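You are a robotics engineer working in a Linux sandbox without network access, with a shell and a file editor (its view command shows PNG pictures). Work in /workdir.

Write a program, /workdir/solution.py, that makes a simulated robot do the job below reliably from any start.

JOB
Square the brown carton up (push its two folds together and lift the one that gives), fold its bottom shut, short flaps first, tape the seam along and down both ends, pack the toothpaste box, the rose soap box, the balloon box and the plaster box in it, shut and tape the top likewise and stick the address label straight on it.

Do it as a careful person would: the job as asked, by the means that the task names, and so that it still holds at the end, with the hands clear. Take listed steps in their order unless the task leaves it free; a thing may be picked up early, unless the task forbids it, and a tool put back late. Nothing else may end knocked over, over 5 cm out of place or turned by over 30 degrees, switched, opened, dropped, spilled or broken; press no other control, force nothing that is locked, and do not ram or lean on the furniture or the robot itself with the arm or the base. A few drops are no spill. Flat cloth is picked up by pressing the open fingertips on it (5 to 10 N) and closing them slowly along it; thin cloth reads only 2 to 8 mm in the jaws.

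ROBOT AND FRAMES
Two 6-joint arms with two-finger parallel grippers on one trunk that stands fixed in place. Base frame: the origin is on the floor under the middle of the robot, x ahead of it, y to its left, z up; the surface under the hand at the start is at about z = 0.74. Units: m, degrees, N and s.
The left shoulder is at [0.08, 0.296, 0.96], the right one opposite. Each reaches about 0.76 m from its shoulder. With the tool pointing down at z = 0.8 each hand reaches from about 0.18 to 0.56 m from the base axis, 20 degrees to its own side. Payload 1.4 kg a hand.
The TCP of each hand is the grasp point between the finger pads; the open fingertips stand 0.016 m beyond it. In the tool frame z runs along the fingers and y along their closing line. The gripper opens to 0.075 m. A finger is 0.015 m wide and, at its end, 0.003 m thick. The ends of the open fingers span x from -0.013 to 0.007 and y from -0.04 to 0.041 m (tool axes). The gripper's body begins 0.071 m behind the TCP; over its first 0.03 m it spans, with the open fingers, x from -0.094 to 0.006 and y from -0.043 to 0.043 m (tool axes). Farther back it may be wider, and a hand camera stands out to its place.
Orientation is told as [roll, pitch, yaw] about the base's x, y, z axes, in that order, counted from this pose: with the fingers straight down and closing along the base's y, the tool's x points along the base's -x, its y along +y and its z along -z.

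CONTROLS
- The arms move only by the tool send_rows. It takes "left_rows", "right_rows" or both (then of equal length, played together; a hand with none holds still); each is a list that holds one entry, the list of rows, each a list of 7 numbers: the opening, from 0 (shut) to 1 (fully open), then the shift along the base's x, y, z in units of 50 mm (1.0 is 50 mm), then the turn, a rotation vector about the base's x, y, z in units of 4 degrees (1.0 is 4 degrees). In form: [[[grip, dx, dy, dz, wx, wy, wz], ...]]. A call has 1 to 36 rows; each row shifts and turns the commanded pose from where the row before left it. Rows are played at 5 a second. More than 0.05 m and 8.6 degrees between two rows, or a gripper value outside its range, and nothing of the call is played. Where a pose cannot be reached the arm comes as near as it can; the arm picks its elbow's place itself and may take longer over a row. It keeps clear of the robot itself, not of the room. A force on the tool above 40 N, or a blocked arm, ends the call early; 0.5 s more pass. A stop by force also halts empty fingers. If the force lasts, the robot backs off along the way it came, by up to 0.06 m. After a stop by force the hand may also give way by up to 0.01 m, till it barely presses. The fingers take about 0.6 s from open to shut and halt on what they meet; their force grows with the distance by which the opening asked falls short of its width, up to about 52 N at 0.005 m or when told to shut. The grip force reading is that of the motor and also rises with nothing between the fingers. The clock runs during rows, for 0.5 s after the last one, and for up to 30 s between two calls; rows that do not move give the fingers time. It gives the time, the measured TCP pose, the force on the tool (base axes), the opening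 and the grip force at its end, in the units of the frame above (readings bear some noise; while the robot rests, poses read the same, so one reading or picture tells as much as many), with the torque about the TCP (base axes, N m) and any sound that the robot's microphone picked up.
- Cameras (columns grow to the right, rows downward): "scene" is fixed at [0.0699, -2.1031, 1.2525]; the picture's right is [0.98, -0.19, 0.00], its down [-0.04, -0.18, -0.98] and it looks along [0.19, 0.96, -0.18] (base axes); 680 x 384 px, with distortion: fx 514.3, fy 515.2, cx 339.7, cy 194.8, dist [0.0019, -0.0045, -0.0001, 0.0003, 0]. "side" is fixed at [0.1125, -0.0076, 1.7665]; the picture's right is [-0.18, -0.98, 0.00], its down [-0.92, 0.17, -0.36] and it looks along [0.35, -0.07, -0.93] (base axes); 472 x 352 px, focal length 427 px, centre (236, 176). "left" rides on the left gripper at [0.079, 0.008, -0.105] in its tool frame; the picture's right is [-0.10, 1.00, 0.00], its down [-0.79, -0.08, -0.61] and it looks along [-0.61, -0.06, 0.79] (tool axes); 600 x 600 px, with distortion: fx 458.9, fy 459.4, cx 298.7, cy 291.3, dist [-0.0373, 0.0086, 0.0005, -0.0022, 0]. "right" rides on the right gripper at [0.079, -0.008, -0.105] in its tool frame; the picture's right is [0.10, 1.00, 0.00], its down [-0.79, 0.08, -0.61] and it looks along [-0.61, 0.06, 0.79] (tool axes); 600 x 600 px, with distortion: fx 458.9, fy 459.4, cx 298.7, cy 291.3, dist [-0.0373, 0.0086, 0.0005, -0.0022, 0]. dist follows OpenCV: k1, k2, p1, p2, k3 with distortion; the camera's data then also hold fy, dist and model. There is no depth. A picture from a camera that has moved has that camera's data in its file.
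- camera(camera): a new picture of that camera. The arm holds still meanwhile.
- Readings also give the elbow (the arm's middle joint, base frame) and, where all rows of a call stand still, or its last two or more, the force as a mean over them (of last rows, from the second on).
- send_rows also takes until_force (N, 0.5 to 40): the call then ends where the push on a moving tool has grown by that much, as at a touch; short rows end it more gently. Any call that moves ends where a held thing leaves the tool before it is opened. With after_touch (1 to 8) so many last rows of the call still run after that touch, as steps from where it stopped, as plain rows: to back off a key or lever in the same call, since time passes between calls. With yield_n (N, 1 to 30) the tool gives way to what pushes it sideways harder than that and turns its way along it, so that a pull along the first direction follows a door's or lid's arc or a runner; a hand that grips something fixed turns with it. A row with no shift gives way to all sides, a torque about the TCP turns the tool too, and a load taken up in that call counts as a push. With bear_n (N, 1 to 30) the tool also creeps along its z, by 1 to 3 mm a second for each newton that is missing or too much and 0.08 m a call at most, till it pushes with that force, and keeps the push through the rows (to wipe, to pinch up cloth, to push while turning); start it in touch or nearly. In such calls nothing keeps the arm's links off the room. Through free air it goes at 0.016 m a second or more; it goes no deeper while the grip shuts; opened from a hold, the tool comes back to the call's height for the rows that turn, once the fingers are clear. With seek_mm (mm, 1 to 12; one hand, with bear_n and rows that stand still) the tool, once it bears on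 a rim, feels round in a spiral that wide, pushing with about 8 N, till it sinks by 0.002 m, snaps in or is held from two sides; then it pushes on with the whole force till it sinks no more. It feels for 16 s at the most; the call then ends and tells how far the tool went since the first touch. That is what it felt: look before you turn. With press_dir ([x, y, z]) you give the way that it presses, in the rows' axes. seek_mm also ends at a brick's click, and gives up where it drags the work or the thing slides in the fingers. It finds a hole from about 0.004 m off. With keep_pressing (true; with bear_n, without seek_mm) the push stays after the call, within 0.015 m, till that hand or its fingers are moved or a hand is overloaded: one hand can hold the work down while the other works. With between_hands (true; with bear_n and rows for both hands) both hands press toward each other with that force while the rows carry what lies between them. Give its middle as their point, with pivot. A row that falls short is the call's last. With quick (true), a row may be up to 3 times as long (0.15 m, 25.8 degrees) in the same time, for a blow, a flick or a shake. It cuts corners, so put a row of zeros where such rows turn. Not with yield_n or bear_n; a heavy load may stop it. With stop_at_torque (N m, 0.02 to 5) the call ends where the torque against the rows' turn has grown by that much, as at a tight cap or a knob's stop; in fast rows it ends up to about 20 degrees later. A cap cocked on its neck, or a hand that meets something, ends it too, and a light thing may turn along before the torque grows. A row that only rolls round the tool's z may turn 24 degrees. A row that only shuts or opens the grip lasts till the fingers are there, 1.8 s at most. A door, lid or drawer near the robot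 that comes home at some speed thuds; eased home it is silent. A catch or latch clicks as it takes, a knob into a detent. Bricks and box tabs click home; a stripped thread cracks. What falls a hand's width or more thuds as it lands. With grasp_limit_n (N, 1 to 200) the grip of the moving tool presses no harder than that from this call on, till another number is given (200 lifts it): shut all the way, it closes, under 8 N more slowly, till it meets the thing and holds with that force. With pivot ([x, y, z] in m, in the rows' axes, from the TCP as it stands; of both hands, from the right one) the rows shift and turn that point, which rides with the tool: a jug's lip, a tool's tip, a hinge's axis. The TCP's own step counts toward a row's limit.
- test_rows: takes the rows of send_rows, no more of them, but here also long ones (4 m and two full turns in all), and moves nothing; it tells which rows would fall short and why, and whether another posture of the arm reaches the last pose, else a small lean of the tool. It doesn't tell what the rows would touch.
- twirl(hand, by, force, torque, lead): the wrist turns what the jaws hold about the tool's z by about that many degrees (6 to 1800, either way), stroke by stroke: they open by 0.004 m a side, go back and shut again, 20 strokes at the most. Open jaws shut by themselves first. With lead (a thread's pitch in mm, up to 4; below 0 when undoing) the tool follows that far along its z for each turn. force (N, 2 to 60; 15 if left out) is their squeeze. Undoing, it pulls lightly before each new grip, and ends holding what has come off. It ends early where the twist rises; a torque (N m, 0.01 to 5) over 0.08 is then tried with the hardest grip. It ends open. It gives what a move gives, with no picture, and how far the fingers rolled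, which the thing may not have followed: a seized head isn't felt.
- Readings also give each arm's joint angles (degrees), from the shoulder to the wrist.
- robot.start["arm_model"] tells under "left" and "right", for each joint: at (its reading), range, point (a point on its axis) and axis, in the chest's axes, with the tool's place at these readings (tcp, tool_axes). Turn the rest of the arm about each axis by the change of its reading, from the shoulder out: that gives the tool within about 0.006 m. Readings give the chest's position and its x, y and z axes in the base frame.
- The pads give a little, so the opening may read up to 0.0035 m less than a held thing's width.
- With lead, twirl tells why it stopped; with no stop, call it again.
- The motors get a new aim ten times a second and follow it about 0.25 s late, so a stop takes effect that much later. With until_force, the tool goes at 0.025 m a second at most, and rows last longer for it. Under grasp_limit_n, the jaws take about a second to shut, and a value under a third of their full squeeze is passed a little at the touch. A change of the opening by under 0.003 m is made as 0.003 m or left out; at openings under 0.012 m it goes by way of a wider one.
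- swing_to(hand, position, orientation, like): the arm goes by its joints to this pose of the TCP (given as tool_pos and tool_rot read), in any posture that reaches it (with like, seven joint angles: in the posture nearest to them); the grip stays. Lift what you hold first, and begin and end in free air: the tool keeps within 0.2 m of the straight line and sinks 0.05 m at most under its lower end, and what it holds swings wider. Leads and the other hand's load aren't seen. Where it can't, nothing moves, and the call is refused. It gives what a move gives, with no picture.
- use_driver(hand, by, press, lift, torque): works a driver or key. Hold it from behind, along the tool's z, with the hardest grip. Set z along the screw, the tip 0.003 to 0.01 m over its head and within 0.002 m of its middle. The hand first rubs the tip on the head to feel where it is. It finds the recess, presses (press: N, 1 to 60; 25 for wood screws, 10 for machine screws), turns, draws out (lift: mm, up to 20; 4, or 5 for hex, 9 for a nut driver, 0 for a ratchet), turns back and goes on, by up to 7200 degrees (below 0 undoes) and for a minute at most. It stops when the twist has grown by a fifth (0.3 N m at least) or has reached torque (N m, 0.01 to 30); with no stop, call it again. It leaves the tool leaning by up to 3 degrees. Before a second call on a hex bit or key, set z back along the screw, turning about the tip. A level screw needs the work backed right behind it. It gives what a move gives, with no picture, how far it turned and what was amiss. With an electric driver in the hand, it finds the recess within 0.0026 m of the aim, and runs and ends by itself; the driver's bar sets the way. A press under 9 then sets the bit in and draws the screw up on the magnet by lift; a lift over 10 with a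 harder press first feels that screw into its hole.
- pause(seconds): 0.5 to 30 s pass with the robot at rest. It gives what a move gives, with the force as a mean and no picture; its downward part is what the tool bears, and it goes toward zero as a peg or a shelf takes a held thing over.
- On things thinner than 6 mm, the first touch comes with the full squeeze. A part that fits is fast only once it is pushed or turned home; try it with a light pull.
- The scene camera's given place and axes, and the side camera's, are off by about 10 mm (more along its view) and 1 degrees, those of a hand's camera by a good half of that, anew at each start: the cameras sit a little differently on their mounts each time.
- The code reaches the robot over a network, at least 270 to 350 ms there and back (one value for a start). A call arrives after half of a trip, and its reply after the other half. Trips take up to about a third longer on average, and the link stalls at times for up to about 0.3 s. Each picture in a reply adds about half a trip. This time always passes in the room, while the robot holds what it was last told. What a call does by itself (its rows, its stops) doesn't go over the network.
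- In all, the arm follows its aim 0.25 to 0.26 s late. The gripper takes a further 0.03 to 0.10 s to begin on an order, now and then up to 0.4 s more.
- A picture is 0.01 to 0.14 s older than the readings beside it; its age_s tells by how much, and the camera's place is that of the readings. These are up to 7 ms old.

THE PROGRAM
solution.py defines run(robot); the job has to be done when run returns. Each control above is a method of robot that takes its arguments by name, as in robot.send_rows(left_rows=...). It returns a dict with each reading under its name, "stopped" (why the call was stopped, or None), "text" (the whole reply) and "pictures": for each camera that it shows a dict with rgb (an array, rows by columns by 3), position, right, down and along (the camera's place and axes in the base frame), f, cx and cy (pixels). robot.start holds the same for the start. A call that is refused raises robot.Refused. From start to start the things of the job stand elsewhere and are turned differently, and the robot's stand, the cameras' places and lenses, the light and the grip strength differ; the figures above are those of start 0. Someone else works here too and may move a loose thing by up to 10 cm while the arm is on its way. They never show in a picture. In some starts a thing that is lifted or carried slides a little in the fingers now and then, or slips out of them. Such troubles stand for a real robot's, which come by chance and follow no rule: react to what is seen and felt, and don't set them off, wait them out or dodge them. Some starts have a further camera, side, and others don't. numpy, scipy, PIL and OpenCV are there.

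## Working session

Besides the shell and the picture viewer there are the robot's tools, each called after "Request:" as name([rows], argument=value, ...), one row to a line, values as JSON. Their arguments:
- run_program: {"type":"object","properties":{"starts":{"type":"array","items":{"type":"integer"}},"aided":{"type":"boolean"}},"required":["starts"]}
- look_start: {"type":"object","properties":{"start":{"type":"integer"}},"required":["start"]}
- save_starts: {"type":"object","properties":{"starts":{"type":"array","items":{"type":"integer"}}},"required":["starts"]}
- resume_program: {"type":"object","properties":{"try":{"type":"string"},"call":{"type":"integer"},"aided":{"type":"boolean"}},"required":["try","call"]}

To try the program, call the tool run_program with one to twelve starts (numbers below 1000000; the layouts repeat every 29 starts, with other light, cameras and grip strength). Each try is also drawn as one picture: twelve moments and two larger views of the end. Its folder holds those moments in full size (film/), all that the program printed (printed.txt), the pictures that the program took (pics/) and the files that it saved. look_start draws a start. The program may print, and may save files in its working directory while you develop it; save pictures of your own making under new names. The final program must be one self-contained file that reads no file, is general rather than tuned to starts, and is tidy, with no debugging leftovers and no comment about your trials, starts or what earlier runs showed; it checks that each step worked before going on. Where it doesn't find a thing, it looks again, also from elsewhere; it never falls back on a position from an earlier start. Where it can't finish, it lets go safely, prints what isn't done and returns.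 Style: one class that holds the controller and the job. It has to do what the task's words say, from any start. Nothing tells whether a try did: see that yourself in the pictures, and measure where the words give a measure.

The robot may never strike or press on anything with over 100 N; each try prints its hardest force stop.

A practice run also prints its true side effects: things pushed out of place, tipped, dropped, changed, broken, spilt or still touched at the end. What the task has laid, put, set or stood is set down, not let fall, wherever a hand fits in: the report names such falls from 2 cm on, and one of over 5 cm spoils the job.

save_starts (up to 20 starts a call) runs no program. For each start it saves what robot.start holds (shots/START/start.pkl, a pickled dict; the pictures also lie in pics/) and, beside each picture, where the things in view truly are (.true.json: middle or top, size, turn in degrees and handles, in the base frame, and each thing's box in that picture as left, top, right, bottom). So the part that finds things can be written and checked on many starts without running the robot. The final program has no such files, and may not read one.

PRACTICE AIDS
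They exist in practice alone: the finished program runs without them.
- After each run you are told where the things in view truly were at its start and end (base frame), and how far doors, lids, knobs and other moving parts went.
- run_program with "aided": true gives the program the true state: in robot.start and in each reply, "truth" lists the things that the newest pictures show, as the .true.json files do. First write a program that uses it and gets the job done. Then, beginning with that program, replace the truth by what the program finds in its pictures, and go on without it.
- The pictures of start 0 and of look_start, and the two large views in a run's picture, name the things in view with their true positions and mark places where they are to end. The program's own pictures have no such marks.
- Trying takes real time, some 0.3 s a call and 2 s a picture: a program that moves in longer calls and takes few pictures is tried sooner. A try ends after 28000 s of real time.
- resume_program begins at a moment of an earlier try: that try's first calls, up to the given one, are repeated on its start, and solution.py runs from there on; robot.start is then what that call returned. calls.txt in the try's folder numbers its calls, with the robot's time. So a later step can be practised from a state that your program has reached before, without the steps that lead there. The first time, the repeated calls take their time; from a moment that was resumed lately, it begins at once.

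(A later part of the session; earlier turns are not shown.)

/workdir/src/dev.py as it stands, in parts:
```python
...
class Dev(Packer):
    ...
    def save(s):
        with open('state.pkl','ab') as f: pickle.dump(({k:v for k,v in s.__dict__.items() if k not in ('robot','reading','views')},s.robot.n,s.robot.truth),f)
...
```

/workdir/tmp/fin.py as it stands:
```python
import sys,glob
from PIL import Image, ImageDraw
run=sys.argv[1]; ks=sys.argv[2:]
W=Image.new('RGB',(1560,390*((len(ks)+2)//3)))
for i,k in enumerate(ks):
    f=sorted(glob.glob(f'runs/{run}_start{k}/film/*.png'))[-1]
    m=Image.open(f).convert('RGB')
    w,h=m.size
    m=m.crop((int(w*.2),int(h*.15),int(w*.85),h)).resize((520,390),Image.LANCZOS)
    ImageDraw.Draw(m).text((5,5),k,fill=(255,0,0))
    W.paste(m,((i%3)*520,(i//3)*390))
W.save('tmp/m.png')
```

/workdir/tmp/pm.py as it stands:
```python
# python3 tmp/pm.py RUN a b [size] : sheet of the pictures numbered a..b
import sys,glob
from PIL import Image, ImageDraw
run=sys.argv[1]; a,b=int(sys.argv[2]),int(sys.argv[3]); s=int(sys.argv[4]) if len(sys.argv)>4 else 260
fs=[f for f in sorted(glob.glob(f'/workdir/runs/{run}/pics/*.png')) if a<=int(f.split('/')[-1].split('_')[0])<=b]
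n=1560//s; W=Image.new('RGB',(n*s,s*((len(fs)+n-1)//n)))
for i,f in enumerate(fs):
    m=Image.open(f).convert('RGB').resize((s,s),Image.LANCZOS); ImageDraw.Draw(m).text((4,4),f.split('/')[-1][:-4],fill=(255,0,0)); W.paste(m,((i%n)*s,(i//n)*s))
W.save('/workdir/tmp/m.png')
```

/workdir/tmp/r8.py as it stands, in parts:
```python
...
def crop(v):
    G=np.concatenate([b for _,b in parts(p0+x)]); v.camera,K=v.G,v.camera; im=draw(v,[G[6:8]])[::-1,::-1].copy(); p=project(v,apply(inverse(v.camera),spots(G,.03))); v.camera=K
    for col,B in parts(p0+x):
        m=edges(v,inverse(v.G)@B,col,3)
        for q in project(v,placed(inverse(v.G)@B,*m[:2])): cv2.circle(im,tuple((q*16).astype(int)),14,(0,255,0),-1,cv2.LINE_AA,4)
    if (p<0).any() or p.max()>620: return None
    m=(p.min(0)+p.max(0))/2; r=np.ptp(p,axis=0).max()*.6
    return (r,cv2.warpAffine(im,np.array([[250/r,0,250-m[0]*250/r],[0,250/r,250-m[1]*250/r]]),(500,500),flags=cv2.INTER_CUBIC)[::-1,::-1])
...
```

```bash
cd /workdir && cmp solution.py old/final_103.py && python3 tmp/fin.py 103 1051 1029 1030 1031 1032 1033 && cp tmp/m.png tmp/m1.png && python3 tmp/lw.py 103 1051 1029 1030 1031 1032 1033 >/dev/null && cp tmp/m.png tmp/m2.png && python3 tmp/pm.py 103_start1051 205 330 && python3 - <<'E'
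from PIL import Image
a,b=Image.open('/workdir/tmp/m1.png'),Image.open('/workdir/tmp/m2.png')
W=Image.new('RGB',(1560,a.height+b.height)); W.paste(a,(0,0)); W.paste(b,(0,a.height)); W.resize((1300,1300)).save('/workdir/tmp/m1.png')
E
grep -h " cross " runs/100_start*/log.txt runs/102*/log.txt | awk '{print $NF}' | sort -n | tr '\n' ' '
```

```text
17 22 23 23 24 24 25 26 26 26 26 26 27 27 27 28 29 30 30 30 30 31 31 31 31 32 35 
```

View /workdir/tmp/m1.png

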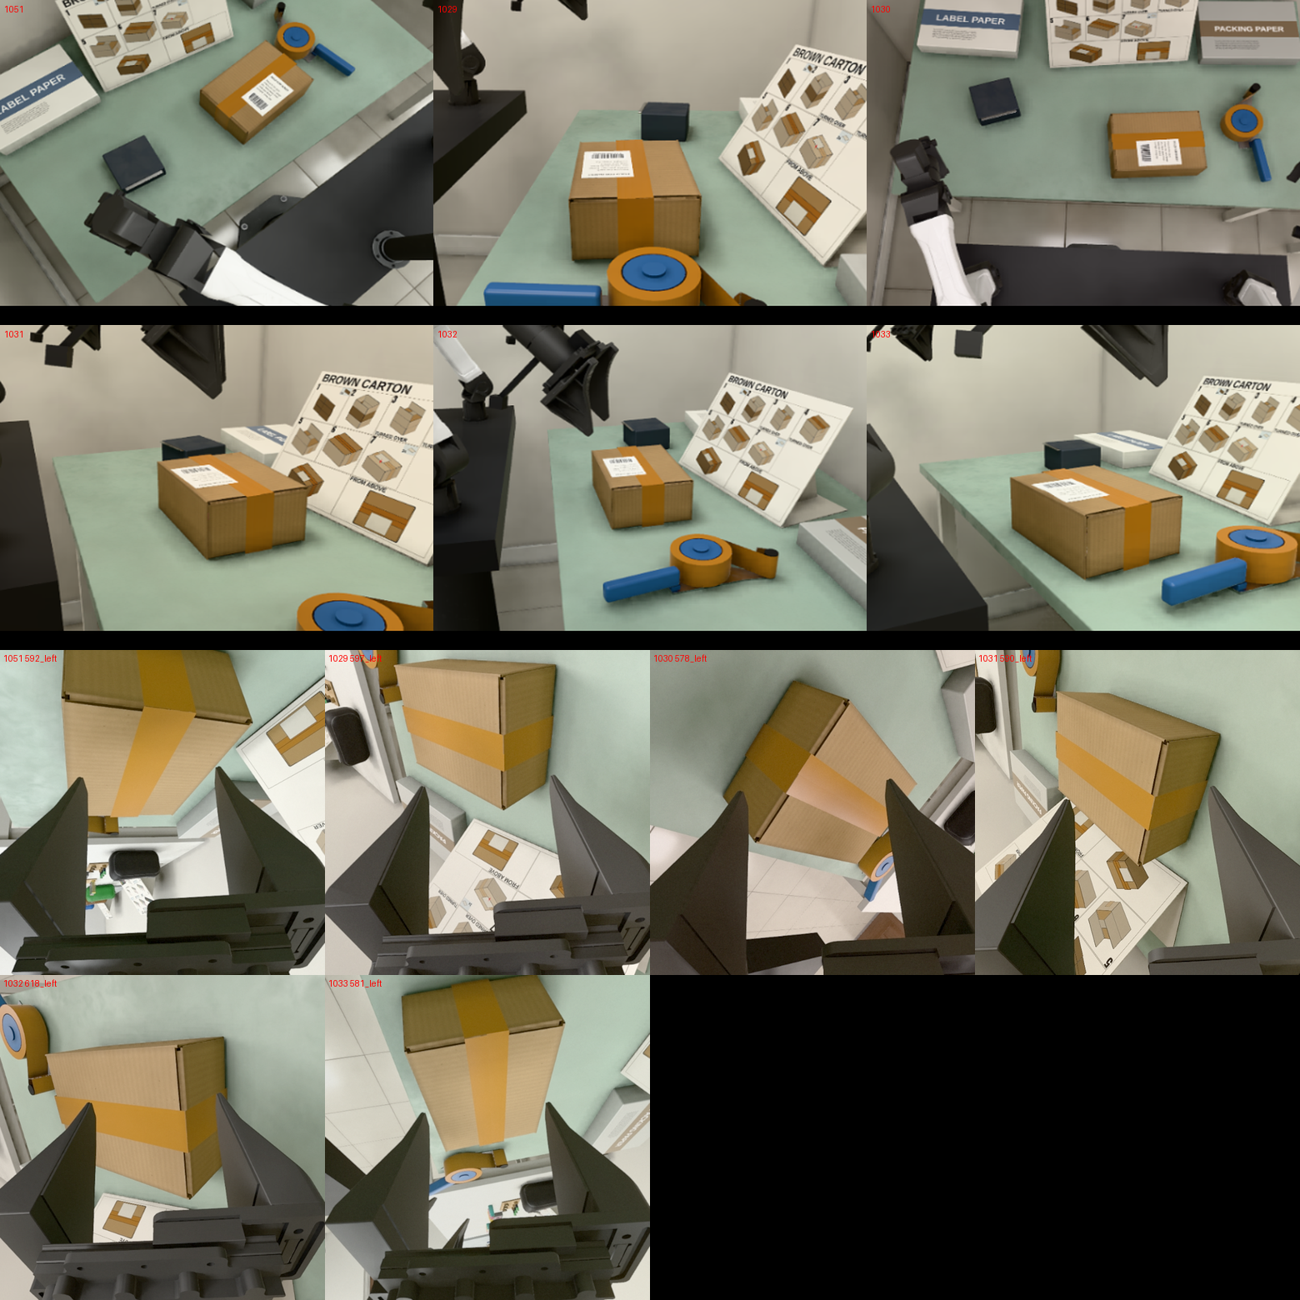

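View /workdir/tmp/m.png

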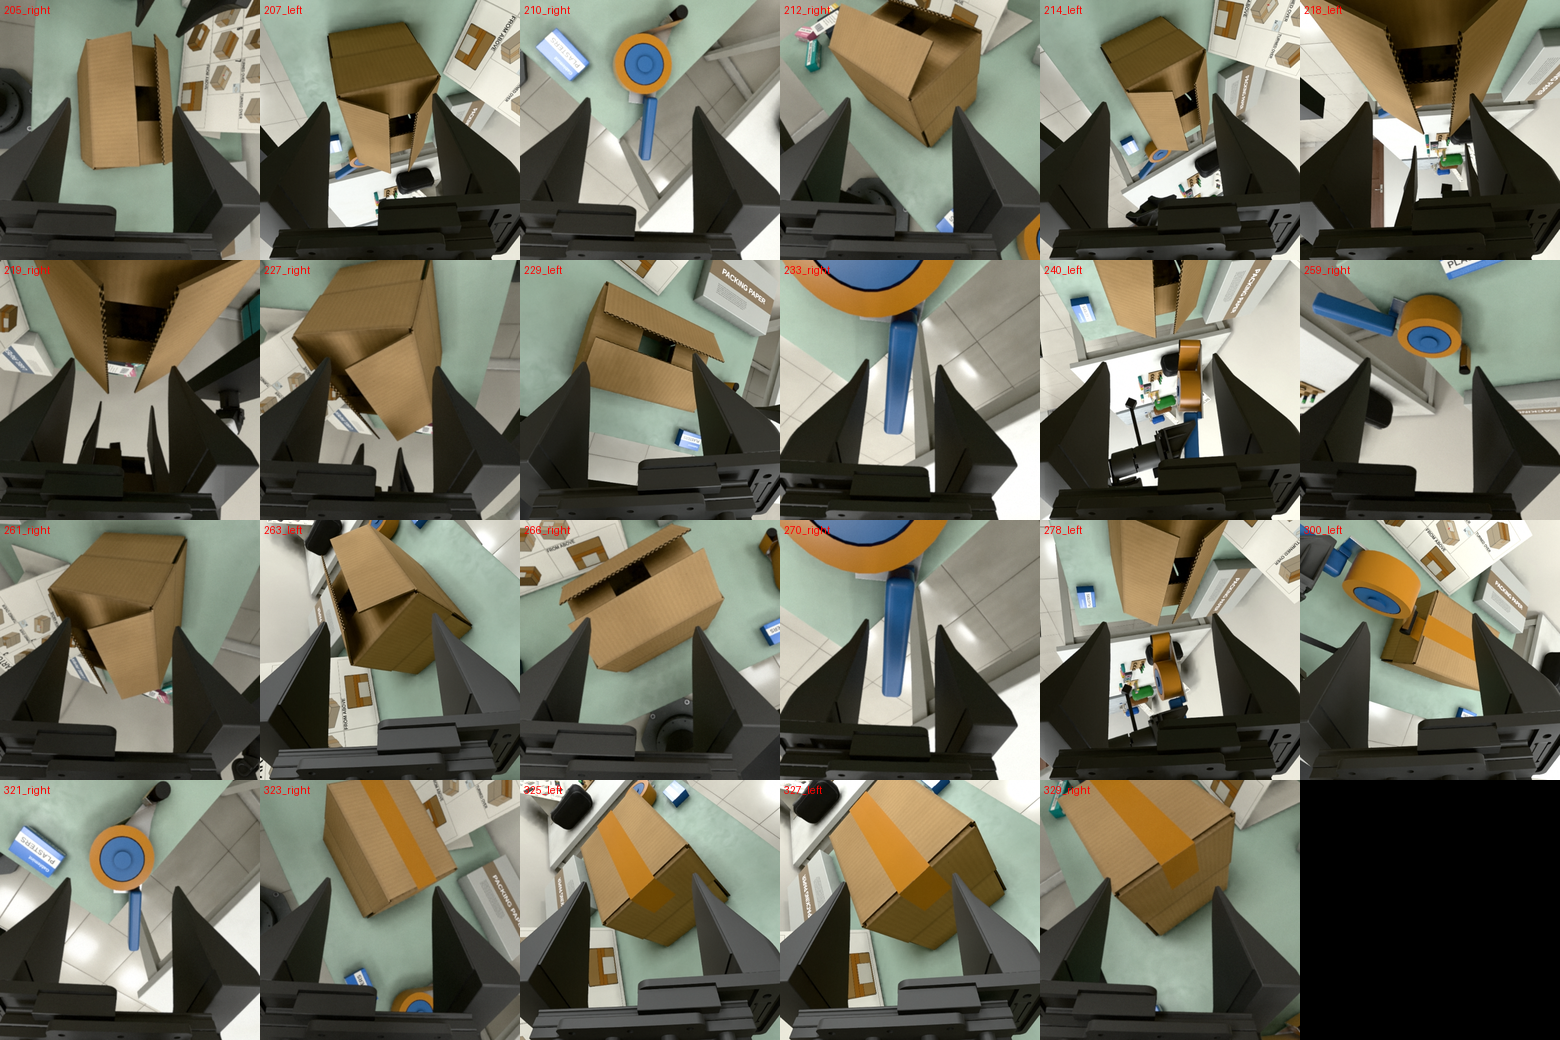

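Request:
run_program(starts=[1034,1035,1036,1037,1038,1039,1040,1041,1042,1043])

```text
start 1034: the program ran to its end; ended at 1391 s after 546 calls; force stops 0; side effects: none; picture: runs/104_start1034/film.png
truly, at the start (base frame, m): toothpaste box middle [0.394, 0.281, 0.756], turned 82.0 degrees; brown carton inside top [0.427, -0.018, 0.828], turned -70.0 degrees; rose soap box middle [0.488, 0.216, 0.755], turned -89.0 degrees; balloon box middle [0.496, 0.38, 0.758], turned 58.0 degrees; plaster box middle [0.405, -0.343, 0.753], turned -90.0 degrees; address label middle [0.651, 0.256, 0.815], turned -116.0 degrees; brown carton right bottom flap middle [0.454, -0.226, 0.745], turned to -0.0 degrees (shut 90.0, open 0.0); brown carton back bottom flap middle [0.439, -0.194, 0.752], turned to 0.0 degrees (shut 90.0, open 0.0); blue tape gun middle [0.614, -0.444, 0.769], turned 24.0 degrees; brown carton right wall middle [0.539, -0.196, 0.745], turned to 2.0 degrees (shut 90.0, open 0.0); brown carton back wall middle [0.527, -0.162, 0.752], turned to 178.0 degrees (shut 90.0, open 0.0)
truly, at the end (base frame, m): toothpaste box middle [0.502, -0.126, 0.763], turned -85.0 degrees; brown carton inside top [0.462, -0.119, 0.748], turned -85.0 degrees; rose soap box middle [0.443, -0.164, 0.762], turned 95.0 degrees; balloon box middle [0.465, -0.157, 0.796], turned -85.0 degrees; plaster box middle [0.432, -0.07, 0.76], turned 94.0 degrees; address label middle [0.424, -0.122, 0.845], turned -176.0 degrees; brown carton right top flap middle [0.468, -0.199, 0.839], turned to 90.0 degrees (shut 90.0, open 0.0); brown carton right wall middle [0.472, -0.242, 0.792], turned to 89.0 degrees (shut 90.0, open 0.0); brown carton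 back top flap middle [0.419, -0.126, 0.843], turned to 90.3 degrees (shut 90.0, open 0.0); brown carton back wall middle [0.376, -0.129, 0.792], turned to 91.0 degrees (shut 90.0, open 0.0); brown carton front top flap middle [0.506, -0.116, 0.843], turned to 90.2 degrees (shut 90.0, open 0.0); blue tape gun middle [0.619, -0.44, 0.769], turned 24.0 degrees; brown carton back bottom flap middle [0.419, -0.126, 0.742], turned to 90.0 degrees (shut 90.0, open 0.0)
truly, parts that move: brown carton right bottom flap turns from 90 (shut) to 0 (open) degrees: -0 at the start, -0.2 to 130.3 on the way, 89.7 at the end; brown carton back bottom flap turns from 90 (shut) to 0 (open) degrees: 0 at the start, -8.3 to 90.3 on the way, 90 at the end; brown carton right wall turns from 90 (shut) to 0 (open) degrees: 2 at the start, 2 to 135 on the way, 89 at the end; brown carton back wall turns from 90 (shut) to 0 (open) degrees: 178 at the start, 45 to 178 on the way, 91 at the end; brown carton front bottom flap turns from 90 (shut) to 0 (open) degrees: 0 at the start, -0.3 to 90.3 on the way, 90 at the end; brown carton left wall turns from 90 (shut) to 0 (open) degrees: 2 at the start, 2 to 135 on the way, 89 at the end; brown carton left bottom flap turns from 90 (shut) to 0 (open) degrees: 0 at the start, 0 to 128.9 on the way, 89.7 at the end; brown carton back top flap turns from 90 (shut) to 0 (open) degrees: 0 at the start, -0.9 to 90.3 on the way, 90.3 at the end
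The job is done.

start 1035: the program ran to its end; ended at 1446 s after 582 calls; force stops 0; side effects: none; picture: runs/104_start1035/film.png
truly, at the start (base frame, m): brown carton middle [0.522, 0.073, 0.742], turned -96.0 degrees; toothpaste box middle [0.454, 0.426, 0.756], turned -92.0 degrees; brown carton inside top [0.477, 0.078, 0.828], turned -96.0 degrees; rose soap box middle [0.356, 0.263, 0.755], turned -94.0 degrees; balloon box middle [0.352, 0.421, 0.758], turned -65.0 degrees; plaster box middle [0.323, -0.295, 0.753], turned -102.0 degrees; address label middle [0.556, 0.299, 0.815], turned -56.0 degrees; brown carton back bottom flap middle [0.411, -0.086, 0.752], turned to 0.0 degrees (shut 90.0, open 0.0); brown carton right bottom flap middle [0.411, -0.121, 0.745], turned to -0.0 degrees (shut 90.0, open 0.0); brown carton front bottom flap middle [0.428, 0.083, 0.742], turned to 0.0 degrees (shut 90.0, open 0.0); brown carton left bottom flap middle [0.436, 0.118, 0.749], turned to 0.0 degrees (shut 90.0, open 0.0); brown carton back wall middle [0.504, -0.096, 0.752], turned to 178.0 degrees (shut 90.0, open 0.0); brown carton right wall middle [0.501, -0.131, 0.745], turned to 2.0 degrees (shut 90.0, open 0.0); brown carton left wall middle [0.525, 0.108, 0.749], turned to 2.0 degrees (shut 90.0, open 0.0); brown carton back top flap middle [0.598, -0.105, 0.752], turned to 0.0 degrees (shut 90.0, open 0.0); blue tape gun middle [0.498, -0.299, 0.769], turned 3.0 degrees
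truly, at the end (base frame, m): toothpaste box middle [0.506, -0.089, 0.763], turned 94.0 degrees; brown carton inside top [0.469, -0.087, 0.748], turned -86.0 degrees; rose soap box middle [0.447, -0.13, 0.762], turned 94.0 degrees; balloon box middle [0.469, -0.12, 0.796], turned 94.0 degrees; plaster box middle [0.443, -0.034, 0.76], turned 93.0 degrees; address label middle [0.431, -0.092, 0.845], turned -175.0 degrees; brown carton right top flap middle [0.475, -0.165, 0.839], turned to 90.0 degrees (shut 90.0, open 0.0); brown carton right wall middle [0.478, -0.208, 0.792], turned to 89.7 degrees (shut 90.0, open 0.0); blue tape gun middle [0.502, -0.296, 0.769], turned 4.0 degrees; label feeder middle [0.577, 0.313, 0.777], turned -56.0 degrees; brown carton back top flap middle [0.426, -0.09, 0.843], turned to 90.3 degrees (shut 90.0, open 0.0); brown carton back wall middle [0.383, -0.093, 0.792], turned to 90.3 degrees (shut 90.0, open 0.0); brown carton front top flap middle [0.513, -0.083, 0.843], turned to 90.2 degrees (shut 90.0, open 0.0)
truly, parts that move: brown carton back bottom flap turns from 90 (shut) to 0 (open) degrees: 0 at the start, -5.7 to 90.3 on the way, 90 at the end; brown carton right bottom flap turns from 90 (shut) to 0 (open) degrees: -0 at the start, -0.1 to 129.1 on the way, 89.7 at the end; brown carton front bottom flap turns from 90 (shut) to 0 (open) degrees: 0 at the start, -0.7 to 90.3 on the way, 90 at the end; brown carton left bottom flap turns from 90 (shut) to 0 (open) degrees: 0 at the start, 0 to 132 on the way, 89.7 at the end; brown carton back wall turns from 90 (shut) to 0 (open) degrees: 178 at the start, 45 to 178 on the way, 90.3 at the end; brown carton right wall turns from 90 (shut) to 0 (open) degrees: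 2 at the start, 2 to 135 on the way, 89.7 at the end; brown carton left wall turns from 90 (shut) to 0 (open) degrees: 2 at the start, 2 to 135 on the way, 89.7 at the end; brown carton back top flap turns from 90 (shut) to 0 (open) degrees: 0 at the start, -17.5 to 90.3 on the way, 90.3 at the end
The job is done.

start 1036: the program ran to its end; ended at 1506 s after 605 calls; force stops 0; side effects: none; picture: runs/104_start1036/film.png
truly, at the start (base frame, m): brown carton middle [0.46, 0.148, 0.742], turned -87.0 degrees; toothpaste box middle [0.317, 0.37, 0.756], turned -83.0 degrees; brown carton inside top [0.416, 0.146, 0.828], turned -87.0 degrees; rose soap box middle [0.399, 0.378, 0.755], turned -96.0 degrees; balloon box middle [0.403, 0.576, 0.758], turned -132.0 degrees; plaster box middle [0.342, -0.21, 0.753], turned -98.0 degrees; address label middle [0.52, 0.413, 0.815], turned -124.0 degrees; brown carton back bottom flap middle [0.375, -0.026, 0.752], turned to 0.0 degrees (shut 90.0, open 0.0); brown carton right bottom flap middle [0.381, -0.061, 0.745], turned to -0.0 degrees (shut 90.0, open 0.0); brown carton left bottom flap middle [0.369, 0.179, 0.749], turned to 0.0 degrees (shut 90.0, open 0.0); brown carton front bottom flap middle [0.367, 0.144, 0.742], turned to 0.0 degrees (shut 90.0, open 0.0); brown carton back wall middle [0.469, -0.021, 0.752], turned to 178.0 degrees (shut 90.0, open 0.0); brown carton left wall middle [0.458, 0.184, 0.749], turned to 2.0 degrees (shut 90.0, open 0.0); brown carton right wall middle [0.47, -0.057, 0.745], turned to 2.0 degrees (shut 90.0, open 0.0); label feeder middle [0.542, 0.399, 0.777], turned -124.0 degrees; brown carton left top flap middle [0.548, 0.188, 0.749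], turned to 0.0 degrees (shut 90.0, open 0.0)
truly, at the end (base frame, m): brown carton middle [0.544, -0.083, 0.792], turned -85.0 degrees; toothpaste box middle [0.494, -0.093, 0.763], turned 94.0 degrees; brown carton inside top [0.458, -0.09, 0.748], turned -85.0 degrees; rose soap box middle [0.437, -0.138, 0.762], turned -82.0 degrees; balloon box middle [0.46, -0.123, 0.796], turned 94.0 degrees; plaster box middle [0.432, -0.039, 0.76], turned 95.0 degrees; address label middle [0.421, -0.094, 0.845], turned -175.0 degrees; label feeder middle [0.542, 0.399, 0.777], turned -124.0 degrees; brown carton right top flap middle [0.464, -0.168, 0.839], turned to 90.0 degrees (shut 90.0, open 0.0); brown carton right wall middle [0.468, -0.211, 0.792], turned to 89.9 degrees (shut 90.0, open 0.0); blue tape gun middle [0.503, -0.307, 0.769], turned -5.0 degrees; brown carton back top flap middle [0.414, -0.094, 0.843], turned to 90.3 degrees (shut 90.0, open 0.0); brown carton back wall middle [0.371, -0.097, 0.792], turned to 90.1 degrees (shut 90.0, open 0.0); brown carton front top flap middle [0.501, -0.086, 0.843], turned to 90.2 degrees (shut 90.0, open 0.0)
truly, parts that move: brown carton back bottom flap turns from 90 (shut) to 0 (open) degrees: 0 at the start, -7.2 to 90.3 on the way, 90 at the end; brown carton right bottom flap turns from 90 (shut) to 0 (open) degrees: -0 at the start, -0.1 to 135.4 on the way, 89.7 at the end; brown carton left bottom flap turns from 90 (shut) to 0 (open) degrees: 0 at the start, 0 to 129.3 on the way, 89.7 at the end; brown carton front bottom flap turns from 90 (shut) to 0 (open) degrees: 0 at the start, -0.1 to 90.3 on the way, 90 at the end; brown carton back wall turns from 90 (shut) to 0 (open) degrees: 178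 at the start, 45 to 178 on the way, 90.1 at the end; brown carton left wall turns from 90 (shut) to 0 (open) degrees: 2 at the start, 2 to 135 on the way, 89.9 at the end; brown carton right wall turns from 90 (shut) to 0 (open) degrees: 2 at the start, 2 to 135 on the way, 89.9 at the end; brown carton left top flap turns from 90 (shut) to 0 (open) degrees: 0 at the start, 0 to 132.8 on the way, 90 at the end
Trying to tape the top: the arms have no room to cross.
The job is done.

start 1037: the program ran to its end; ended at 1564 s after 630 calls; force stops 0; side effects: toothpaste box was let fall 3 cm into its place; picture: runs/104_start1037/film.png
truly, at the start (base frame, m): brown carton middle [0.5, -0.005, 0.742], turned -90.0 degrees; toothpaste box middle [0.582, 0.357, 0.756], turned 169.0 degrees; brown carton inside top [0.455, -0.005, 0.828], turned -90.0 degrees; rose soap box middle [0.357, 0.295, 0.755], turned 70.0 degrees; balloon box middle [0.464, 0.255, 0.758], turned 122.0 degrees; plaster box middle [0.385, -0.37, 0.753], turned -93.0 degrees; address label middle [0.585, 0.24, 0.815], turned -90.0 degrees; brown carton left bottom flap middle [0.41, 0.03, 0.749], turned to 0.0 degrees (shut 90.0, open 0.0); label feeder middle [0.611, 0.24, 0.777], turned -90.0 degrees; brown carton front bottom flap middle [0.406, -0.005, 0.742], turned to 0.0 degrees (shut 90.0, open 0.0); brown carton left wall middle [0.5, 0.03, 0.749], turned to 2.0 degrees (shut 90.0, open 0.0); brown carton right bottom flap middle [0.41, -0.21, 0.745], turned to -0.0 degrees (shut 90.0, open 0.0); blue tape gun middle [0.534, -0.441, 0.769], turned 10.0 degrees; brown carton back bottom flap middle [0.406, -0.175, 0.752], turned to 0.0 degrees (shut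 90.0, open 0.0); brown carton left top flap middle [0.59, 0.03, 0.749], turned to 0.0 degrees (shut 90.0, open 0.0); brown carton right wall middle [0.5, -0.21, 0.745], turned to 2.0 degrees (shut 90.0, open 0.0)
truly, at the end (base frame, m): toothpaste box middle [0.496, -0.108, 0.763], turned 99.0 degrees; brown carton inside top [0.459, -0.112, 0.748], turned -87.0 degrees; rose soap box middle [0.436, -0.157, 0.762], turned 93.0 degrees; balloon box middle [0.461, -0.145, 0.796], turned 91.0 degrees; plaster box middle [0.43, -0.058, 0.76], turned 93.0 degrees; address label middle [0.417, -0.112, 0.845], turned -176.0 degrees; brown carton right top flap middle [0.463, -0.19, 0.839], turned to 90.0 degrees (shut 90.0, open 0.0); brown carton right wall middle [0.466, -0.233, 0.792], turned to 90.1 degrees (shut 90.0, open 0.0); blue tape gun middle [0.543, -0.448, 0.769], turned 9.0 degrees; brown carton back top flap middle [0.415, -0.114, 0.843], turned to 90.3 degrees (shut 90.0, open 0.0); brown carton back wall middle [0.372, -0.116, 0.792], turned to 89.9 degrees (shut 90.0, open 0.0); brown carton front top flap middle [0.502, -0.109, 0.843], turned to 90.0 degrees (shut 90.0, open 0.0); brown carton back bottom flap middle [0.415, -0.114, 0.742], turned to 90.0 degrees (shut 90.0, open 0.0)
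truly, parts that move: brown carton left bottom flap turns from 90 (shut) to 0 (open) degrees: 0 at the start, 0 to 128.1 on the way, 89.7 at the end; brown carton front bottom flap turns from 90 (shut) to 0 (open) degrees: 0 at the start, -5.7 to 90.3 on the way, 90 at the end; brown carton left wall turns from 90 (shut) to 0 (open) degrees: 2 at the start, 2 to 135 on the way, 90.1 at the end; brown carton right bottom flap turns from 90 (shut) to 0 (open) degrees: -0 at the start, -0.1 to 127.5 on the way, 89.7 at the end; brown carton back bottom flap turns from 90 (shut) to 0 (open) degrees: 0 at the start, -6.5 to 90.3 on the way, 90 at the end; brown carton left top flap turns from 90 (shut) to 0 (open) degrees: 0 at the start, 0 to 133.2 on the way, 90 at the end; brown carton right wall turns from 90 (shut) to 0 (open) degrees: 2 at the start, 2 to 135 on the way, 90.1 at the end; brown carton front top flap turns from 90 (shut) to 0 (open) degrees: 0 at the start, -0.8 to 90.3 on the way, 90 at the end
Trying to tape the bottom: the carton has been moved.
Trying to tape the bottom: stopped in row 10 (right hand): the held thing left the tool; the commanded pose is now the measured one.
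The job is done.

start 1038: the program ran to its end; ended at 1387 s after 554 calls; force stops 0; side effects: none; picture: runs/104_start1038/film.png
truly, at the start (base frame, m): brown carton middle [0.519, 0.133, 0.742], turned -95.0 degrees; toothpaste box middle [0.374, 0.433, 0.756], turned -86.0 degrees; brown carton inside top [0.474, 0.136, 0.828], turned -95.0 degrees; rose soap box middle [0.498, 0.342, 0.755], turned 143.0 degrees; balloon box middle [0.504, 0.46, 0.758], turned -116.0 degrees; plaster box middle [0.394, -0.24, 0.753], turned -64.0 degrees; address label middle [0.643, 0.371, 0.815], turned -83.0 degrees; brown carton back bottom flap middle [0.411, -0.029, 0.752], turned to 0.0 degrees (shut 90.0, open 0.0); brown carton right bottom flap middle [0.412, -0.064, 0.745], turned to -0.0 degrees (shut 90.0, open 0.0); brown carton front bottom flap middle [0.425, 0.141, 0.742], turned to 0.0 degrees (shut 90.0, open 0.0); brown carton left bottom flap middle [0.432, 0.175, 0.749], turned to 0.0 degrees (shut 90.0, open 0.0); brown carton back wall middle [0.504, -0.037, 0.752], turned to 178.0 degrees (shut 90.0, open 0.0); brown carton right wall middle [0.501, -0.072, 0.745], turned to 2.0 degrees (shut 90.0, open 0.0); brown carton left wall middle [0.522, 0.168, 0.749], turned to 2.0 degrees (shut 90.0, open 0.0); brown carton back top flap middle [0.598, -0.045, 0.752], turned to 0.0 degrees (shut 90.0, open 0.0); brown carton front top flap middle [0.612, 0.125, 0.742], turned to 0.0 degrees (shut 90.0, open 0.0)
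truly, at the end (base frame, m): toothpaste box middle [0.503, -0.009, 0.763], turned 95.0 degrees; brown carton inside top [0.467, -0.008, 0.748], turned -85.0 degrees; rose soap box middle [0.442, -0.053, 0.762], turned 95.0 degrees; balloon box middle [0.468, -0.043, 0.796], turned 95.0 degrees; plaster box middle [0.436, 0.042, 0.76], turned -85.0 degrees; address label middle [0.429, -0.012, 0.845], turned -174.0 degrees; blue tape gun middle [0.543, -0.254, 0.769], turned 33.0 degrees; brown carton right wall middle [0.478, -0.129, 0.792], turned to 89.7 degrees (shut 90.0, open 0.0); brown carton right top flap middle [0.474, -0.086, 0.839], turned to 90.0 degrees (shut 90.0, open 0.0); brown carton left wall middle [0.455, 0.113, 0.792], turned to 89.7 degrees (shut 90.0, open 0.0); brown carton left top flap middle [0.459, 0.07, 0.839], turned to 90.0 degrees (shut 90.0, open 0.0)
truly, parts that move: brown carton back bottom flap turns from 90 (shut) to 0 (open) degrees: 0 at the start, -9.7 to 90.3 on the way, 90 at the end; brown carton right bottom flap turns from 90 (shut) to 0 (open) degrees: -0 at the start, -0.1 to 133 on the way, 89.7 at the end; brown carton front bottom flap turns from 90 (shut) to 0 (open) degrees: 0 at the start, -0.8 to 90.3 on the way, 90 at the end; brown carton left bottom flap turns from 90 (shut) to 0 (open) degrees: 0 at the start, 0 to 129.9 on the way, 89.7 at the end; brown carton back wall turns from 90 (shut) to 0 (open) degrees: 178 at the start, 45 to 178 on the way, 90.3 at the end; brown carton right wall turns from 90 (shut) to 0 (open) degrees: 2 at the start, 2 to 135 on the way, 89.7 at the end; brown carton left wall turns from 90 (shut) to 0 (open) degrees: 2 at the start, 2 to 135 on the way, 89.7 at the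 end; brown carton back top flap turns from 90 (shut) to 0 (open) degrees: 0 at the start, -1.6 to 90.3 on the way, 90.2 at the end
The job is done.

start 1039: the program ran to its end; ended at 1499 s after 589 calls; force stops 0; side effects: none; picture: runs/104_start1039/film.png
truly, at the start (base frame, m): brown carton middle [0.499, -0.023, 0.742], turned -70.0 degrees; toothpaste box middle [0.392, 0.373, 0.756], turned -101.0 degrees; brown carton inside top [0.457, -0.038, 0.828], turned -70.0 degrees; rose soap box middle [0.427, 0.182, 0.755], turned -45.0 degrees; balloon box middle [0.504, 0.385, 0.758], turned 14.0 degrees; plaster box middle [0.389, -0.332, 0.753], turned -61.0 degrees; address label middle [0.6, 0.203, 0.815], turned -58.0 degrees; brown carton left bottom flap middle [0.403, -0.021, 0.749], turned to 0.0 degrees (shut 90.0, open 0.0); brown carton front bottom flap middle [0.411, -0.055, 0.742], turned to 0.0 degrees (shut 90.0, open 0.0); brown carton left wall middle [0.487, 0.01, 0.749], turned to 2.0 degrees (shut 90.0, open 0.0); brown carton back bottom flap middle [0.468, -0.215, 0.752], turned to 0.0 degrees (shut 90.0, open 0.0); brown carton right bottom flap middle [0.484, -0.247, 0.745], turned to -0.0 degrees (shut 90.0, open 0.0); brown carton back wall middle [0.557, -0.183, 0.752], turned to 178.0 degrees (shut 90.0, open 0.0); brown carton left top flap middle [0.572, 0.04, 0.749], turned to 0.0 degrees (shut 90.0, open 0.0); brown carton front top flap middle [0.588, 0.009, 0.742], turned to 0.0 degrees (shut 90.0, open 0.0); brown carton right wall middle [0.569, -0.216, 0.745], turned to 2.0 degrees (shut 90.0, open 0.0)
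truly, at the end (base frame, m): brown carton middle [0.546, -0.118, 0.792], turned -87.0 degrees; brown carton inside top [0.46, -0.122, 0.748], turned -87.0 degrees; rose soap box middle [0.437, -0.166, 0.762], turned 93.0 degrees; balloon box middle [0.459, -0.159, 0.796], turned -87.0 degrees; plaster box middle [0.429, -0.074, 0.76], turned -87.0 degrees; address label middle [0.424, -0.128, 0.845], turned -177.0 degrees; brown carton right top flap middle [0.463, -0.201, 0.839], turned to 90.0 degrees (shut 90.0, open 0.0); brown carton right wall middle [0.465, -0.244, 0.792], turned to 89.7 degrees (shut 90.0, open 0.0); brown carton back top flap middle [0.416, -0.125, 0.843], turned to 90.2 degrees (shut 90.0, open 0.0); brown carton back wall middle [0.373, -0.127, 0.792], turned to 90.3 degrees (shut 90.0, open 0.0); blue tape gun middle [0.575, -0.47, 0.769], turned -12.0 degrees; brown carton front top flap middle [0.503, -0.12, 0.843], turned to 90.2 degrees (shut 90.0, open 0.0)
truly, parts that move: brown carton left bottom flap turns from 90 (shut) to 0 (open) degrees: 0 at the start, 0 to 128.1 on the way, 89.7 at the end; brown carton front bottom flap turns from 90 (shut) to 0 (open) degrees: 0 at the start, -0.4 to 90.3 on the way, 90 at the end; brown carton left wall turns from 90 (shut) to 0 (open) degrees: 2 at the start, 2 to 135 on the way, 89.7 at the end; brown carton back bottom flap turns from 90 (shut) to 0 (open) degrees: 0 at the start, -7 to 90.3 on the way, 90 at the end; brown carton right bottom flap turns from 90 (shut) to 0 (open) degrees: -0 at the start, -0.1 to 131.3 on the way, 89.7 at the end; brown carton back wall turns from 90 (shut) to 0 (open) degrees: 178 at the start, 45 to 178 on the way, 90.3 at the end; brown carton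 left top flap turns from 90 (shut) to 0 (open) degrees: 0 at the start, 0 to 131.9 on the way, 90 at the end; brown carton front top flap turns from 90 (shut) to 0 (open) degrees: 0 at the start, -0.7 to 90.3 on the way, 90.2 at the end
Trying to pack the balloon box: stopped in row 4 (left hand): the held thing left the tool; the commanded pose is now the measured one.
The job is done.

start 1040: the program ran to its end; ended at 1391 s after 552 calls; force stops 0; side effects: none; picture: runs/104_start1040/film.png
truly, at the start (base frame, m): brown carton middle [0.45, 0.145, 0.742], turned -90.0 degrees; toothpaste box middle [0.327, 0.349, 0.756], turned -66.0 degrees; brown carton inside top [0.405, 0.145, 0.828], turned -90.0 degrees; rose soap box middle [0.44, 0.387, 0.755], turned 163.0 degrees; balloon box middle [0.442, 0.481, 0.758], turned 78.0 degrees; plaster box middle [0.335, -0.22, 0.753], turned -93.0 degrees; address label middle [0.535, 0.39, 0.815], turned -90.0 degrees; brown carton back bottom flap middle [0.356, -0.025, 0.752], turned to 0.0 degrees (shut 90.0, open 0.0); brown carton right bottom flap middle [0.36, -0.06, 0.745], turned to -0.0 degrees (shut 90.0, open 0.0); brown carton front bottom flap middle [0.356, 0.145, 0.742], turned to 0.0 degrees (shut 90.0, open 0.0); brown carton left bottom flap middle [0.36, 0.18, 0.749], turned to 0.0 degrees (shut 90.0, open 0.0); brown carton back wall middle [0.45, -0.025, 0.752], turned to 178.0 degrees (shut 90.0, open 0.0); brown carton right wall middle [0.45, -0.06, 0.745], turned to 2.0 degrees (shut 90.0, open 0.0); label feeder middle [0.561, 0.39, 0.777], turned -90.0 degrees; brown carton left wall middle [0.45, 0.18, 0.749], turned to 2.0 degrees (shut 90.0, open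 0.0); brown carton back top flap middle [0.544, -0.025, 0.752], turned to 0.0 degrees (shut 90.0, open 0.0)
truly, at the end (base frame, m): brown carton middle [0.545, -0.033, 0.792], turned -84.0 degrees; toothpaste box middle [0.499, -0.041, 0.763], turned 97.0 degrees; brown carton inside top [0.459, -0.042, 0.748], turned -84.0 degrees; rose soap box middle [0.437, -0.086, 0.762], turned 95.0 degrees; balloon box middle [0.462, -0.076, 0.796], turned -84.0 degrees; plaster box middle [0.433, 0.009, 0.76], turned -85.0 degrees; address label middle [0.419, -0.046, 0.846], turned -174.0 degrees; blue tape gun middle [0.49, -0.291, 0.769], turned 9.0 degrees; label feeder middle [0.561, 0.39, 0.777], turned -90.0 degrees; brown carton right top flap middle [0.467, -0.121, 0.839], turned to 90.0 degrees (shut 90.0, open 0.0); brown carton right wall middle [0.471, -0.164, 0.792], turned to 89.6 degrees (shut 90.0, open 0.0); brown carton back top flap middle [0.415, -0.048, 0.843], turned to 90.3 degrees (shut 90.0, open 0.0)
truly, parts that move: brown carton back bottom flap turns from 90 (shut) to 0 (open) degrees: 0 at the start, -6.5 to 90.3 on the way, 90 at the end; brown carton right bottom flap turns from 90 (shut) to 0 (open) degrees: -0 at the start, -0.1 to 133.1 on the way, 89.7 at the end; brown carton front bottom flap turns from 90 (shut) to 0 (open) degrees: 0 at the start, -0.2 to 90.3 on the way, 90 at the end; brown carton left bottom flap turns from 90 (shut) to 0 (open) degrees: 0 at the start, 0 to 131.8 on the way, 89.7 at the end; brown carton back wall turns from 90 (shut) to 0 (open) degrees: 178 at the start, 45 to 178 on the way, 90.4 at the end; brown carton right wall turns from 90 (shut) to 0 (open) degrees: 2 at the start, 2 to 135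 on the way, 89.6 at the end; brown carton left wall turns from 90 (shut) to 0 (open) degrees: 2 at the start, 2 to 135 on the way, 89.6 at the end; brown carton back top flap turns from 90 (shut) to 0 (open) degrees: 0 at the start, -1.9 to 90.3 on the way, 90.3 at the end
The job is done.

start 1041: the program ran to its end; ended at 1368 s after 552 calls; force stops 0; side effects: none; picture: runs/104_start1041/film.png
truly, at the start (base frame, m): brown carton middle [0.52, -0.018, 0.742], turned -97.0 degrees; toothpaste box middle [0.38, 0.24, 0.756], turned -87.0 degrees; brown carton inside top [0.476, -0.012, 0.828], turned -97.0 degrees; rose soap box middle [0.459, 0.203, 0.755], turned 80.0 degrees; balloon box middle [0.52, 0.356, 0.758], turned 16.0 degrees; plaster box middle [0.385, -0.37, 0.753], turned -93.0 degrees; address label middle [0.585, 0.24, 0.815], turned -90.0 degrees; brown carton back bottom flap middle [0.406, -0.175, 0.752], turned to 0.0 degrees (shut 90.0, open 0.0); brown carton front bottom flap middle [0.427, -0.006, 0.742], turned to 0.0 degrees (shut 90.0, open 0.0); brown carton left bottom flap middle [0.435, 0.028, 0.749], turned to 0.0 degrees (shut 90.0, open 0.0); brown carton right bottom flap middle [0.406, -0.21, 0.745], turned to -0.0 degrees (shut 90.0, open 0.0); brown carton back wall middle [0.499, -0.186, 0.752], turned to 178.0 degrees (shut 90.0, open 0.0); brown carton left wall middle [0.524, 0.017, 0.749], turned to 2.0 degrees (shut 90.0, open 0.0); brown carton right wall middle [0.495, -0.221, 0.745], turned to 2.0 degrees (shut 90.0, open 0.0); brown carton back top flap middle [0.592, -0.198, 0.752], turned to 0.0 degrees (shut 90.0, open 0.0); brown carton front top flap middle [0.613,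 -0.029, 0.742], turned to 0.0 degrees (shut 90.0, open 0.0)
truly, at the end (base frame, m): toothpaste box middle [0.499, -0.12, 0.763], turned -88.0 degrees; rose soap box middle [0.438, -0.161, 0.762], turned 92.0 degrees; balloon box middle [0.462, -0.158, 0.796], turned -87.0 degrees; plaster box middle [0.434, -0.067, 0.76], turned -89.0 degrees; address label middle [0.422, -0.121, 0.846], turned -177.0 degrees; brown carton right top flap middle [0.462, -0.197, 0.839], turned to 90.0 degrees (shut 90.0, open 0.0); brown carton right wall middle [0.464, -0.24, 0.792], turned to 89.2 degrees (shut 90.0, open 0.0); blue tape gun middle [0.539, -0.44, 0.769], turned 10.0 degrees; brown carton back top flap middle [0.417, -0.121, 0.843], turned to 90.3 degrees (shut 90.0, open 0.0); brown carton back wall middle [0.374, -0.122, 0.792], turned to 90.8 degrees (shut 90.0, open 0.0); brown carton front top flap middle [0.504, -0.116, 0.843], turned to 90.2 degrees (shut 90.0, open 0.0); label feeder middle [0.611, 0.24, 0.777], turned -90.0 degrees
truly, parts that move: brown carton back bottom flap turns from 90 (shut) to 0 (open) degrees: 0 at the start, -7.7 to 90.3 on the way, 90 at the end; brown carton front bottom flap turns from 90 (shut) to 0 (open) degrees: 0 at the start, -1.4 to 90.3 on the way, 90 at the end; brown carton left bottom flap turns from 90 (shut) to 0 (open) degrees: 0 at the start, 0 to 129.6 on the way, 89.7 at the end; brown carton right bottom flap turns from 90 (shut) to 0 (open) degrees: -0 at the start, -0.1 to 132.8 on the way, 89.7 at the end; brown carton back wall turns from 90 (shut) to 0 (open) degrees: 178 at the start, 45 to 178 on the way, 90.8 at the end; brown carton left wall turns from 90 (shut) to 0 (open) degrees: 2 at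 the start, 2 to 135 on the way, 89.2 at the end; brown carton right wall turns from 90 (shut) to 0 (open) degrees: 2 at the start, 2 to 135 on the way, 89.2 at the end; brown carton back top flap turns from 90 (shut) to 0 (open) degrees: 0 at the start, -1.2 to 90.3 on the way, 90.3 at the end
The job is done.

start 1042: the program ran to its end; ended at 1458 s after 567 calls; force stops 0; side effects: none; picture: runs/104_start1042/film.png
truly, at the start (base frame, m): brown carton middle [0.502, 0.016, 0.742], turned -87.0 degrees; toothpaste box middle [0.413, 0.24, 0.756], turned -98.0 degrees; brown carton inside top [0.457, 0.014, 0.828], turned -87.0 degrees; rose soap box middle [0.487, 0.258, 0.755], turned 96.0 degrees; balloon box middle [0.518, 0.399, 0.758], turned -23.0 degrees; plaster box middle [0.422, -0.319, 0.753], turned -76.0 degrees; address label middle [0.645, 0.26, 0.815], turned -73.0 degrees; brown carton right bottom flap middle [0.424, -0.194, 0.745], turned to -0.0 degrees (shut 90.0, open 0.0); brown carton back bottom flap middle [0.418, -0.159, 0.752], turned to 0.0 degrees (shut 90.0, open 0.0); blue tape gun middle [0.573, -0.357, 0.769], turned 22.0 degrees; brown carton right wall middle [0.514, -0.189, 0.745], turned to 2.0 degrees (shut 90.0, open 0.0); brown carton back wall middle [0.512, -0.153, 0.752], turned to 178.0 degrees (shut 90.0, open 0.0)
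truly, at the end (base frame, m): brown carton middle [0.562, -0.108, 0.792], turned -85.0 degrees; toothpaste box middle [0.512, -0.12, 0.763], turned 94.0 degrees; brown carton inside top [0.476, -0.116, 0.748], turned -85.0 degrees; rose soap box middle [0.454, -0.161, 0.762], turned 95.0 degrees; balloon box middle [0.477, -0.154, 0.796], turned -86.0 degrees; plaster box middle [0.448, -0.064, 0.76], turned -85.0 degrees; address label middle [0.439, -0.12, 0.846], turned -174.0 degrees; brown carton right top flap middle [0.483, -0.195, 0.839], turned to 90.0 degrees (shut 90.0, open 0.0); brown carton right wall middle [0.487, -0.238, 0.792], turned to 89.5 degrees (shut 90.0, open 0.0); brown carton back top flap middle [0.432, -0.121, 0.843], turned to 90.3 degrees (shut 90.0, open 0.0); blue tape gun middle [0.575, -0.354, 0.769], turned 23.0 degrees; brown carton back wall middle [0.389, -0.125, 0.792], turned to 90.5 degrees (shut 90.0, open 0.0); brown carton front top flap middle [0.519, -0.112, 0.843], turned to 90.2 degrees (shut 90.0, open 0.0); brown carton back bottom flap middle [0.432, -0.121, 0.742], turned to 90.0 degrees (shut 90.0, open 0.0)
truly, parts that move: brown carton right bottom flap turns from 90 (shut) to 0 (open) degrees: -0 at the start, -0.1 to 131.8 on the way, 89.7 at the end; brown carton back bottom flap turns from 90 (shut) to 0 (open) degrees: 0 at the start, -6.2 to 90.3 on the way, 90 at the end; brown carton right wall turns from 90 (shut) to 0 (open) degrees: 2 at the start, 2 to 135 on the way, 89.5 at the end; brown carton back wall turns from 90 (shut) to 0 (open) degrees: 178 at the start, 45 to 178 on the way, 90.5 at the end; brown carton back top flap turns from 90 (shut) to 0 (open) degrees: 0 at the start, -2.1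 to 90.3 on the way, 90.3 at the end; brown carton front bottom flap turns from 90 (shut) to 0 (open) degrees: 0 at the start, -0.7 to 90.3 on the way, 90 at the end; brown carton right top flap turns from 90 (shut) to 0 (open) degrees: -0 at the start, -0 to 102.5 on the way, 90 at the end; brown carton left wall turns from 90 (shut) to 0 (open) degrees: 2 at the start, 2 to 135 on the way, 89.5 at the end
The job is done.

start 1043: the program ran to its end; ended at 1394 s after 554 calls; force stops 0; side effects: none; picture: runs/104_start1043/film.png
truly, at the start (base frame, m): brown carton middle [0.52, 0.18, 0.742], turned -87.0 degrees; toothpaste box middle [0.421, 0.396, 0.756], turned -83.0 degrees; brown carton inside top [0.475, 0.177, 0.828], turned -87.0 degrees; rose soap box middle [0.528, 0.432, 0.755], turned -9.0 degrees; balloon box middle [0.438, 0.533, 0.758], turned -107.0 degrees; plaster box middle [0.424, -0.157, 0.753], turned -97.0 degrees; address label middle [0.674, 0.392, 0.815], turned -124.0 degrees; brown carton back bottom flap middle [0.436, 0.005, 0.752], turned to 0.0 degrees (shut 90.0, open 0.0); brown carton right bottom flap middle [0.442, -0.03, 0.745], turned to -0.0 degrees (shut 90.0, open 0.0); brown carton left bottom flap middle [0.428, 0.21, 0.749], turned to 0.0 degrees (shut 90.0, open 0.0); brown carton front bottom flap middle [0.426, 0.174, 0.742], turned to 0.0 degrees (shut 90.0, open 0.0); brown carton back wall middle [0.53, 0.01, 0.752], turned to 178.0 degrees (shut 90.0, open 0.0); brown carton right wall middle [0.532, -0.025, 0.745], turned to 2.0 degrees (shut 90.0, open 0.0); brown carton left wall middle [0.518, 0.215, 0.749], turned to 2.0 degrees (shut 90.0, open 0.0); brown carton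 back top flap middle [0.623, 0.016, 0.752], turned to 0.0 degrees (shut 90.0, open 0.0); brown carton right top flap middle [0.621, -0.02, 0.745], turned to -0.0 degrees (shut 90.0, open 0.0)
truly, at the end (base frame, m): brown carton middle [0.552, -0.036, 0.792], turned -85.0 degrees; toothpaste box middle [0.501, -0.046, 0.763], turned 94.0 degrees; brown carton inside top [0.465, -0.043, 0.748], turned -85.0 degrees; rose soap box middle [0.442, -0.089, 0.762], turned -85.0 degrees; balloon box middle [0.466, -0.079, 0.796], turned 94.0 degrees; plaster box middle [0.437, 0.008, 0.76], turned -86.0 degrees; address label middle [0.429, -0.047, 0.845], turned -175.0 degrees; brown carton right top flap middle [0.472, -0.123, 0.839], turned to 90.0 degrees (shut 90.0, open 0.0); brown carton right wall middle [0.476, -0.166, 0.792], turned to 89.4 degrees (shut 90.0, open 0.0); brown carton back top flap middle [0.422, -0.049, 0.843], turned to 90.3 degrees (shut 90.0, open 0.0)
truly, parts that move: brown carton back bottom flap turns from 90 (shut) to 0 (open) degrees: 0 at the start, -6.9 to 90.3 on the way, 90 at the end; brown carton right bottom flap turns from 90 (shut) to 0 (open) degrees: -0 at the start, -0.1 to 130.9 on the way, 89.7 at the end; brown carton left bottom flap turns from 90 (shut) to 0 (open) degrees: 0 at the start, 0 to 130.2 on the way, 89.7 at the end; brown carton front bottom flap turns from 90 (shut) to 0 (open) degrees: 0 at the start, -1.3 to 90.3 on the way, 90 at the end; brown carton back wall turns from 90 (shut) to 0 (open) degrees: 178 at the start, 45 to 178 on the way, 90.6 at the end; brown carton right wall turns from 90 (shut) to 0 (open) degrees: 2 at the start, 2 to 135 on the way, 89.4 at the end; brown carton left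 wall turns from 90 (shut) to 0 (open) degrees: 2 at the start, 2 to 135 on the way, 89.4 at the end; brown carton back top flap turns from 90 (shut) to 0 (open) degrees: 0 at the start, -1.1 to 90.3 on the way, 90.3 at the end
The job is done.
```

```bash
cd /workdir && cmp solution.py old/final_103.py && cmp solution.py runs/104_start1043/solution.py && python3 - <<'E'
import glob
from PIL import Image, ImageDraw
ks=range(1034,1044); W=Image.new('RGB',(1560,3*290))
for i,k in enumerate(ks):
    m=Image.open(sorted(glob.glob(f'/workdir/runs/104_start{k}/film/*.png'))[-1]).convert('RGB'); w,h=m.size
    m=m.crop((int(w*.2),int(h*.15),int(w*.85),int(h*.95))).resize((390,290),Image.LANCZOS); ImageDraw.Draw(m).text((5,5),str(k),fill=(255,0,0)); W.paste(m,((i%4)*390,(i//4)*290))
W.save('/workdir/tmp/m1.png')
E
python3 tmp/lw.py 104 1034 1035 1036 1037 1038 1039 1040 1041 1042 1043 >/dev/null; python3 -c "
from PIL import Image
m=Image.open('/workdir/tmp/m.png'); m.resize((1200,m.height*1200//m.width)).save('/workdir/tmp/m.png')"
grep -n "open(\|truth\|pickle\|\.note(\|^import\|^from\|^class\|^def run" solution.py; grep -n -i "run [0-9]\|start [0-9]\|trial\|debug\|TODO" solution.py
```

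```text
6:import itertools
7:from types import SimpleNamespace
9:import cv2
10:import numpy as np
11:from scipy.optimize import least_squares
12:from scipy.spatial.transform import Rotation
368:class Packer:
1937:def run(robot):
```

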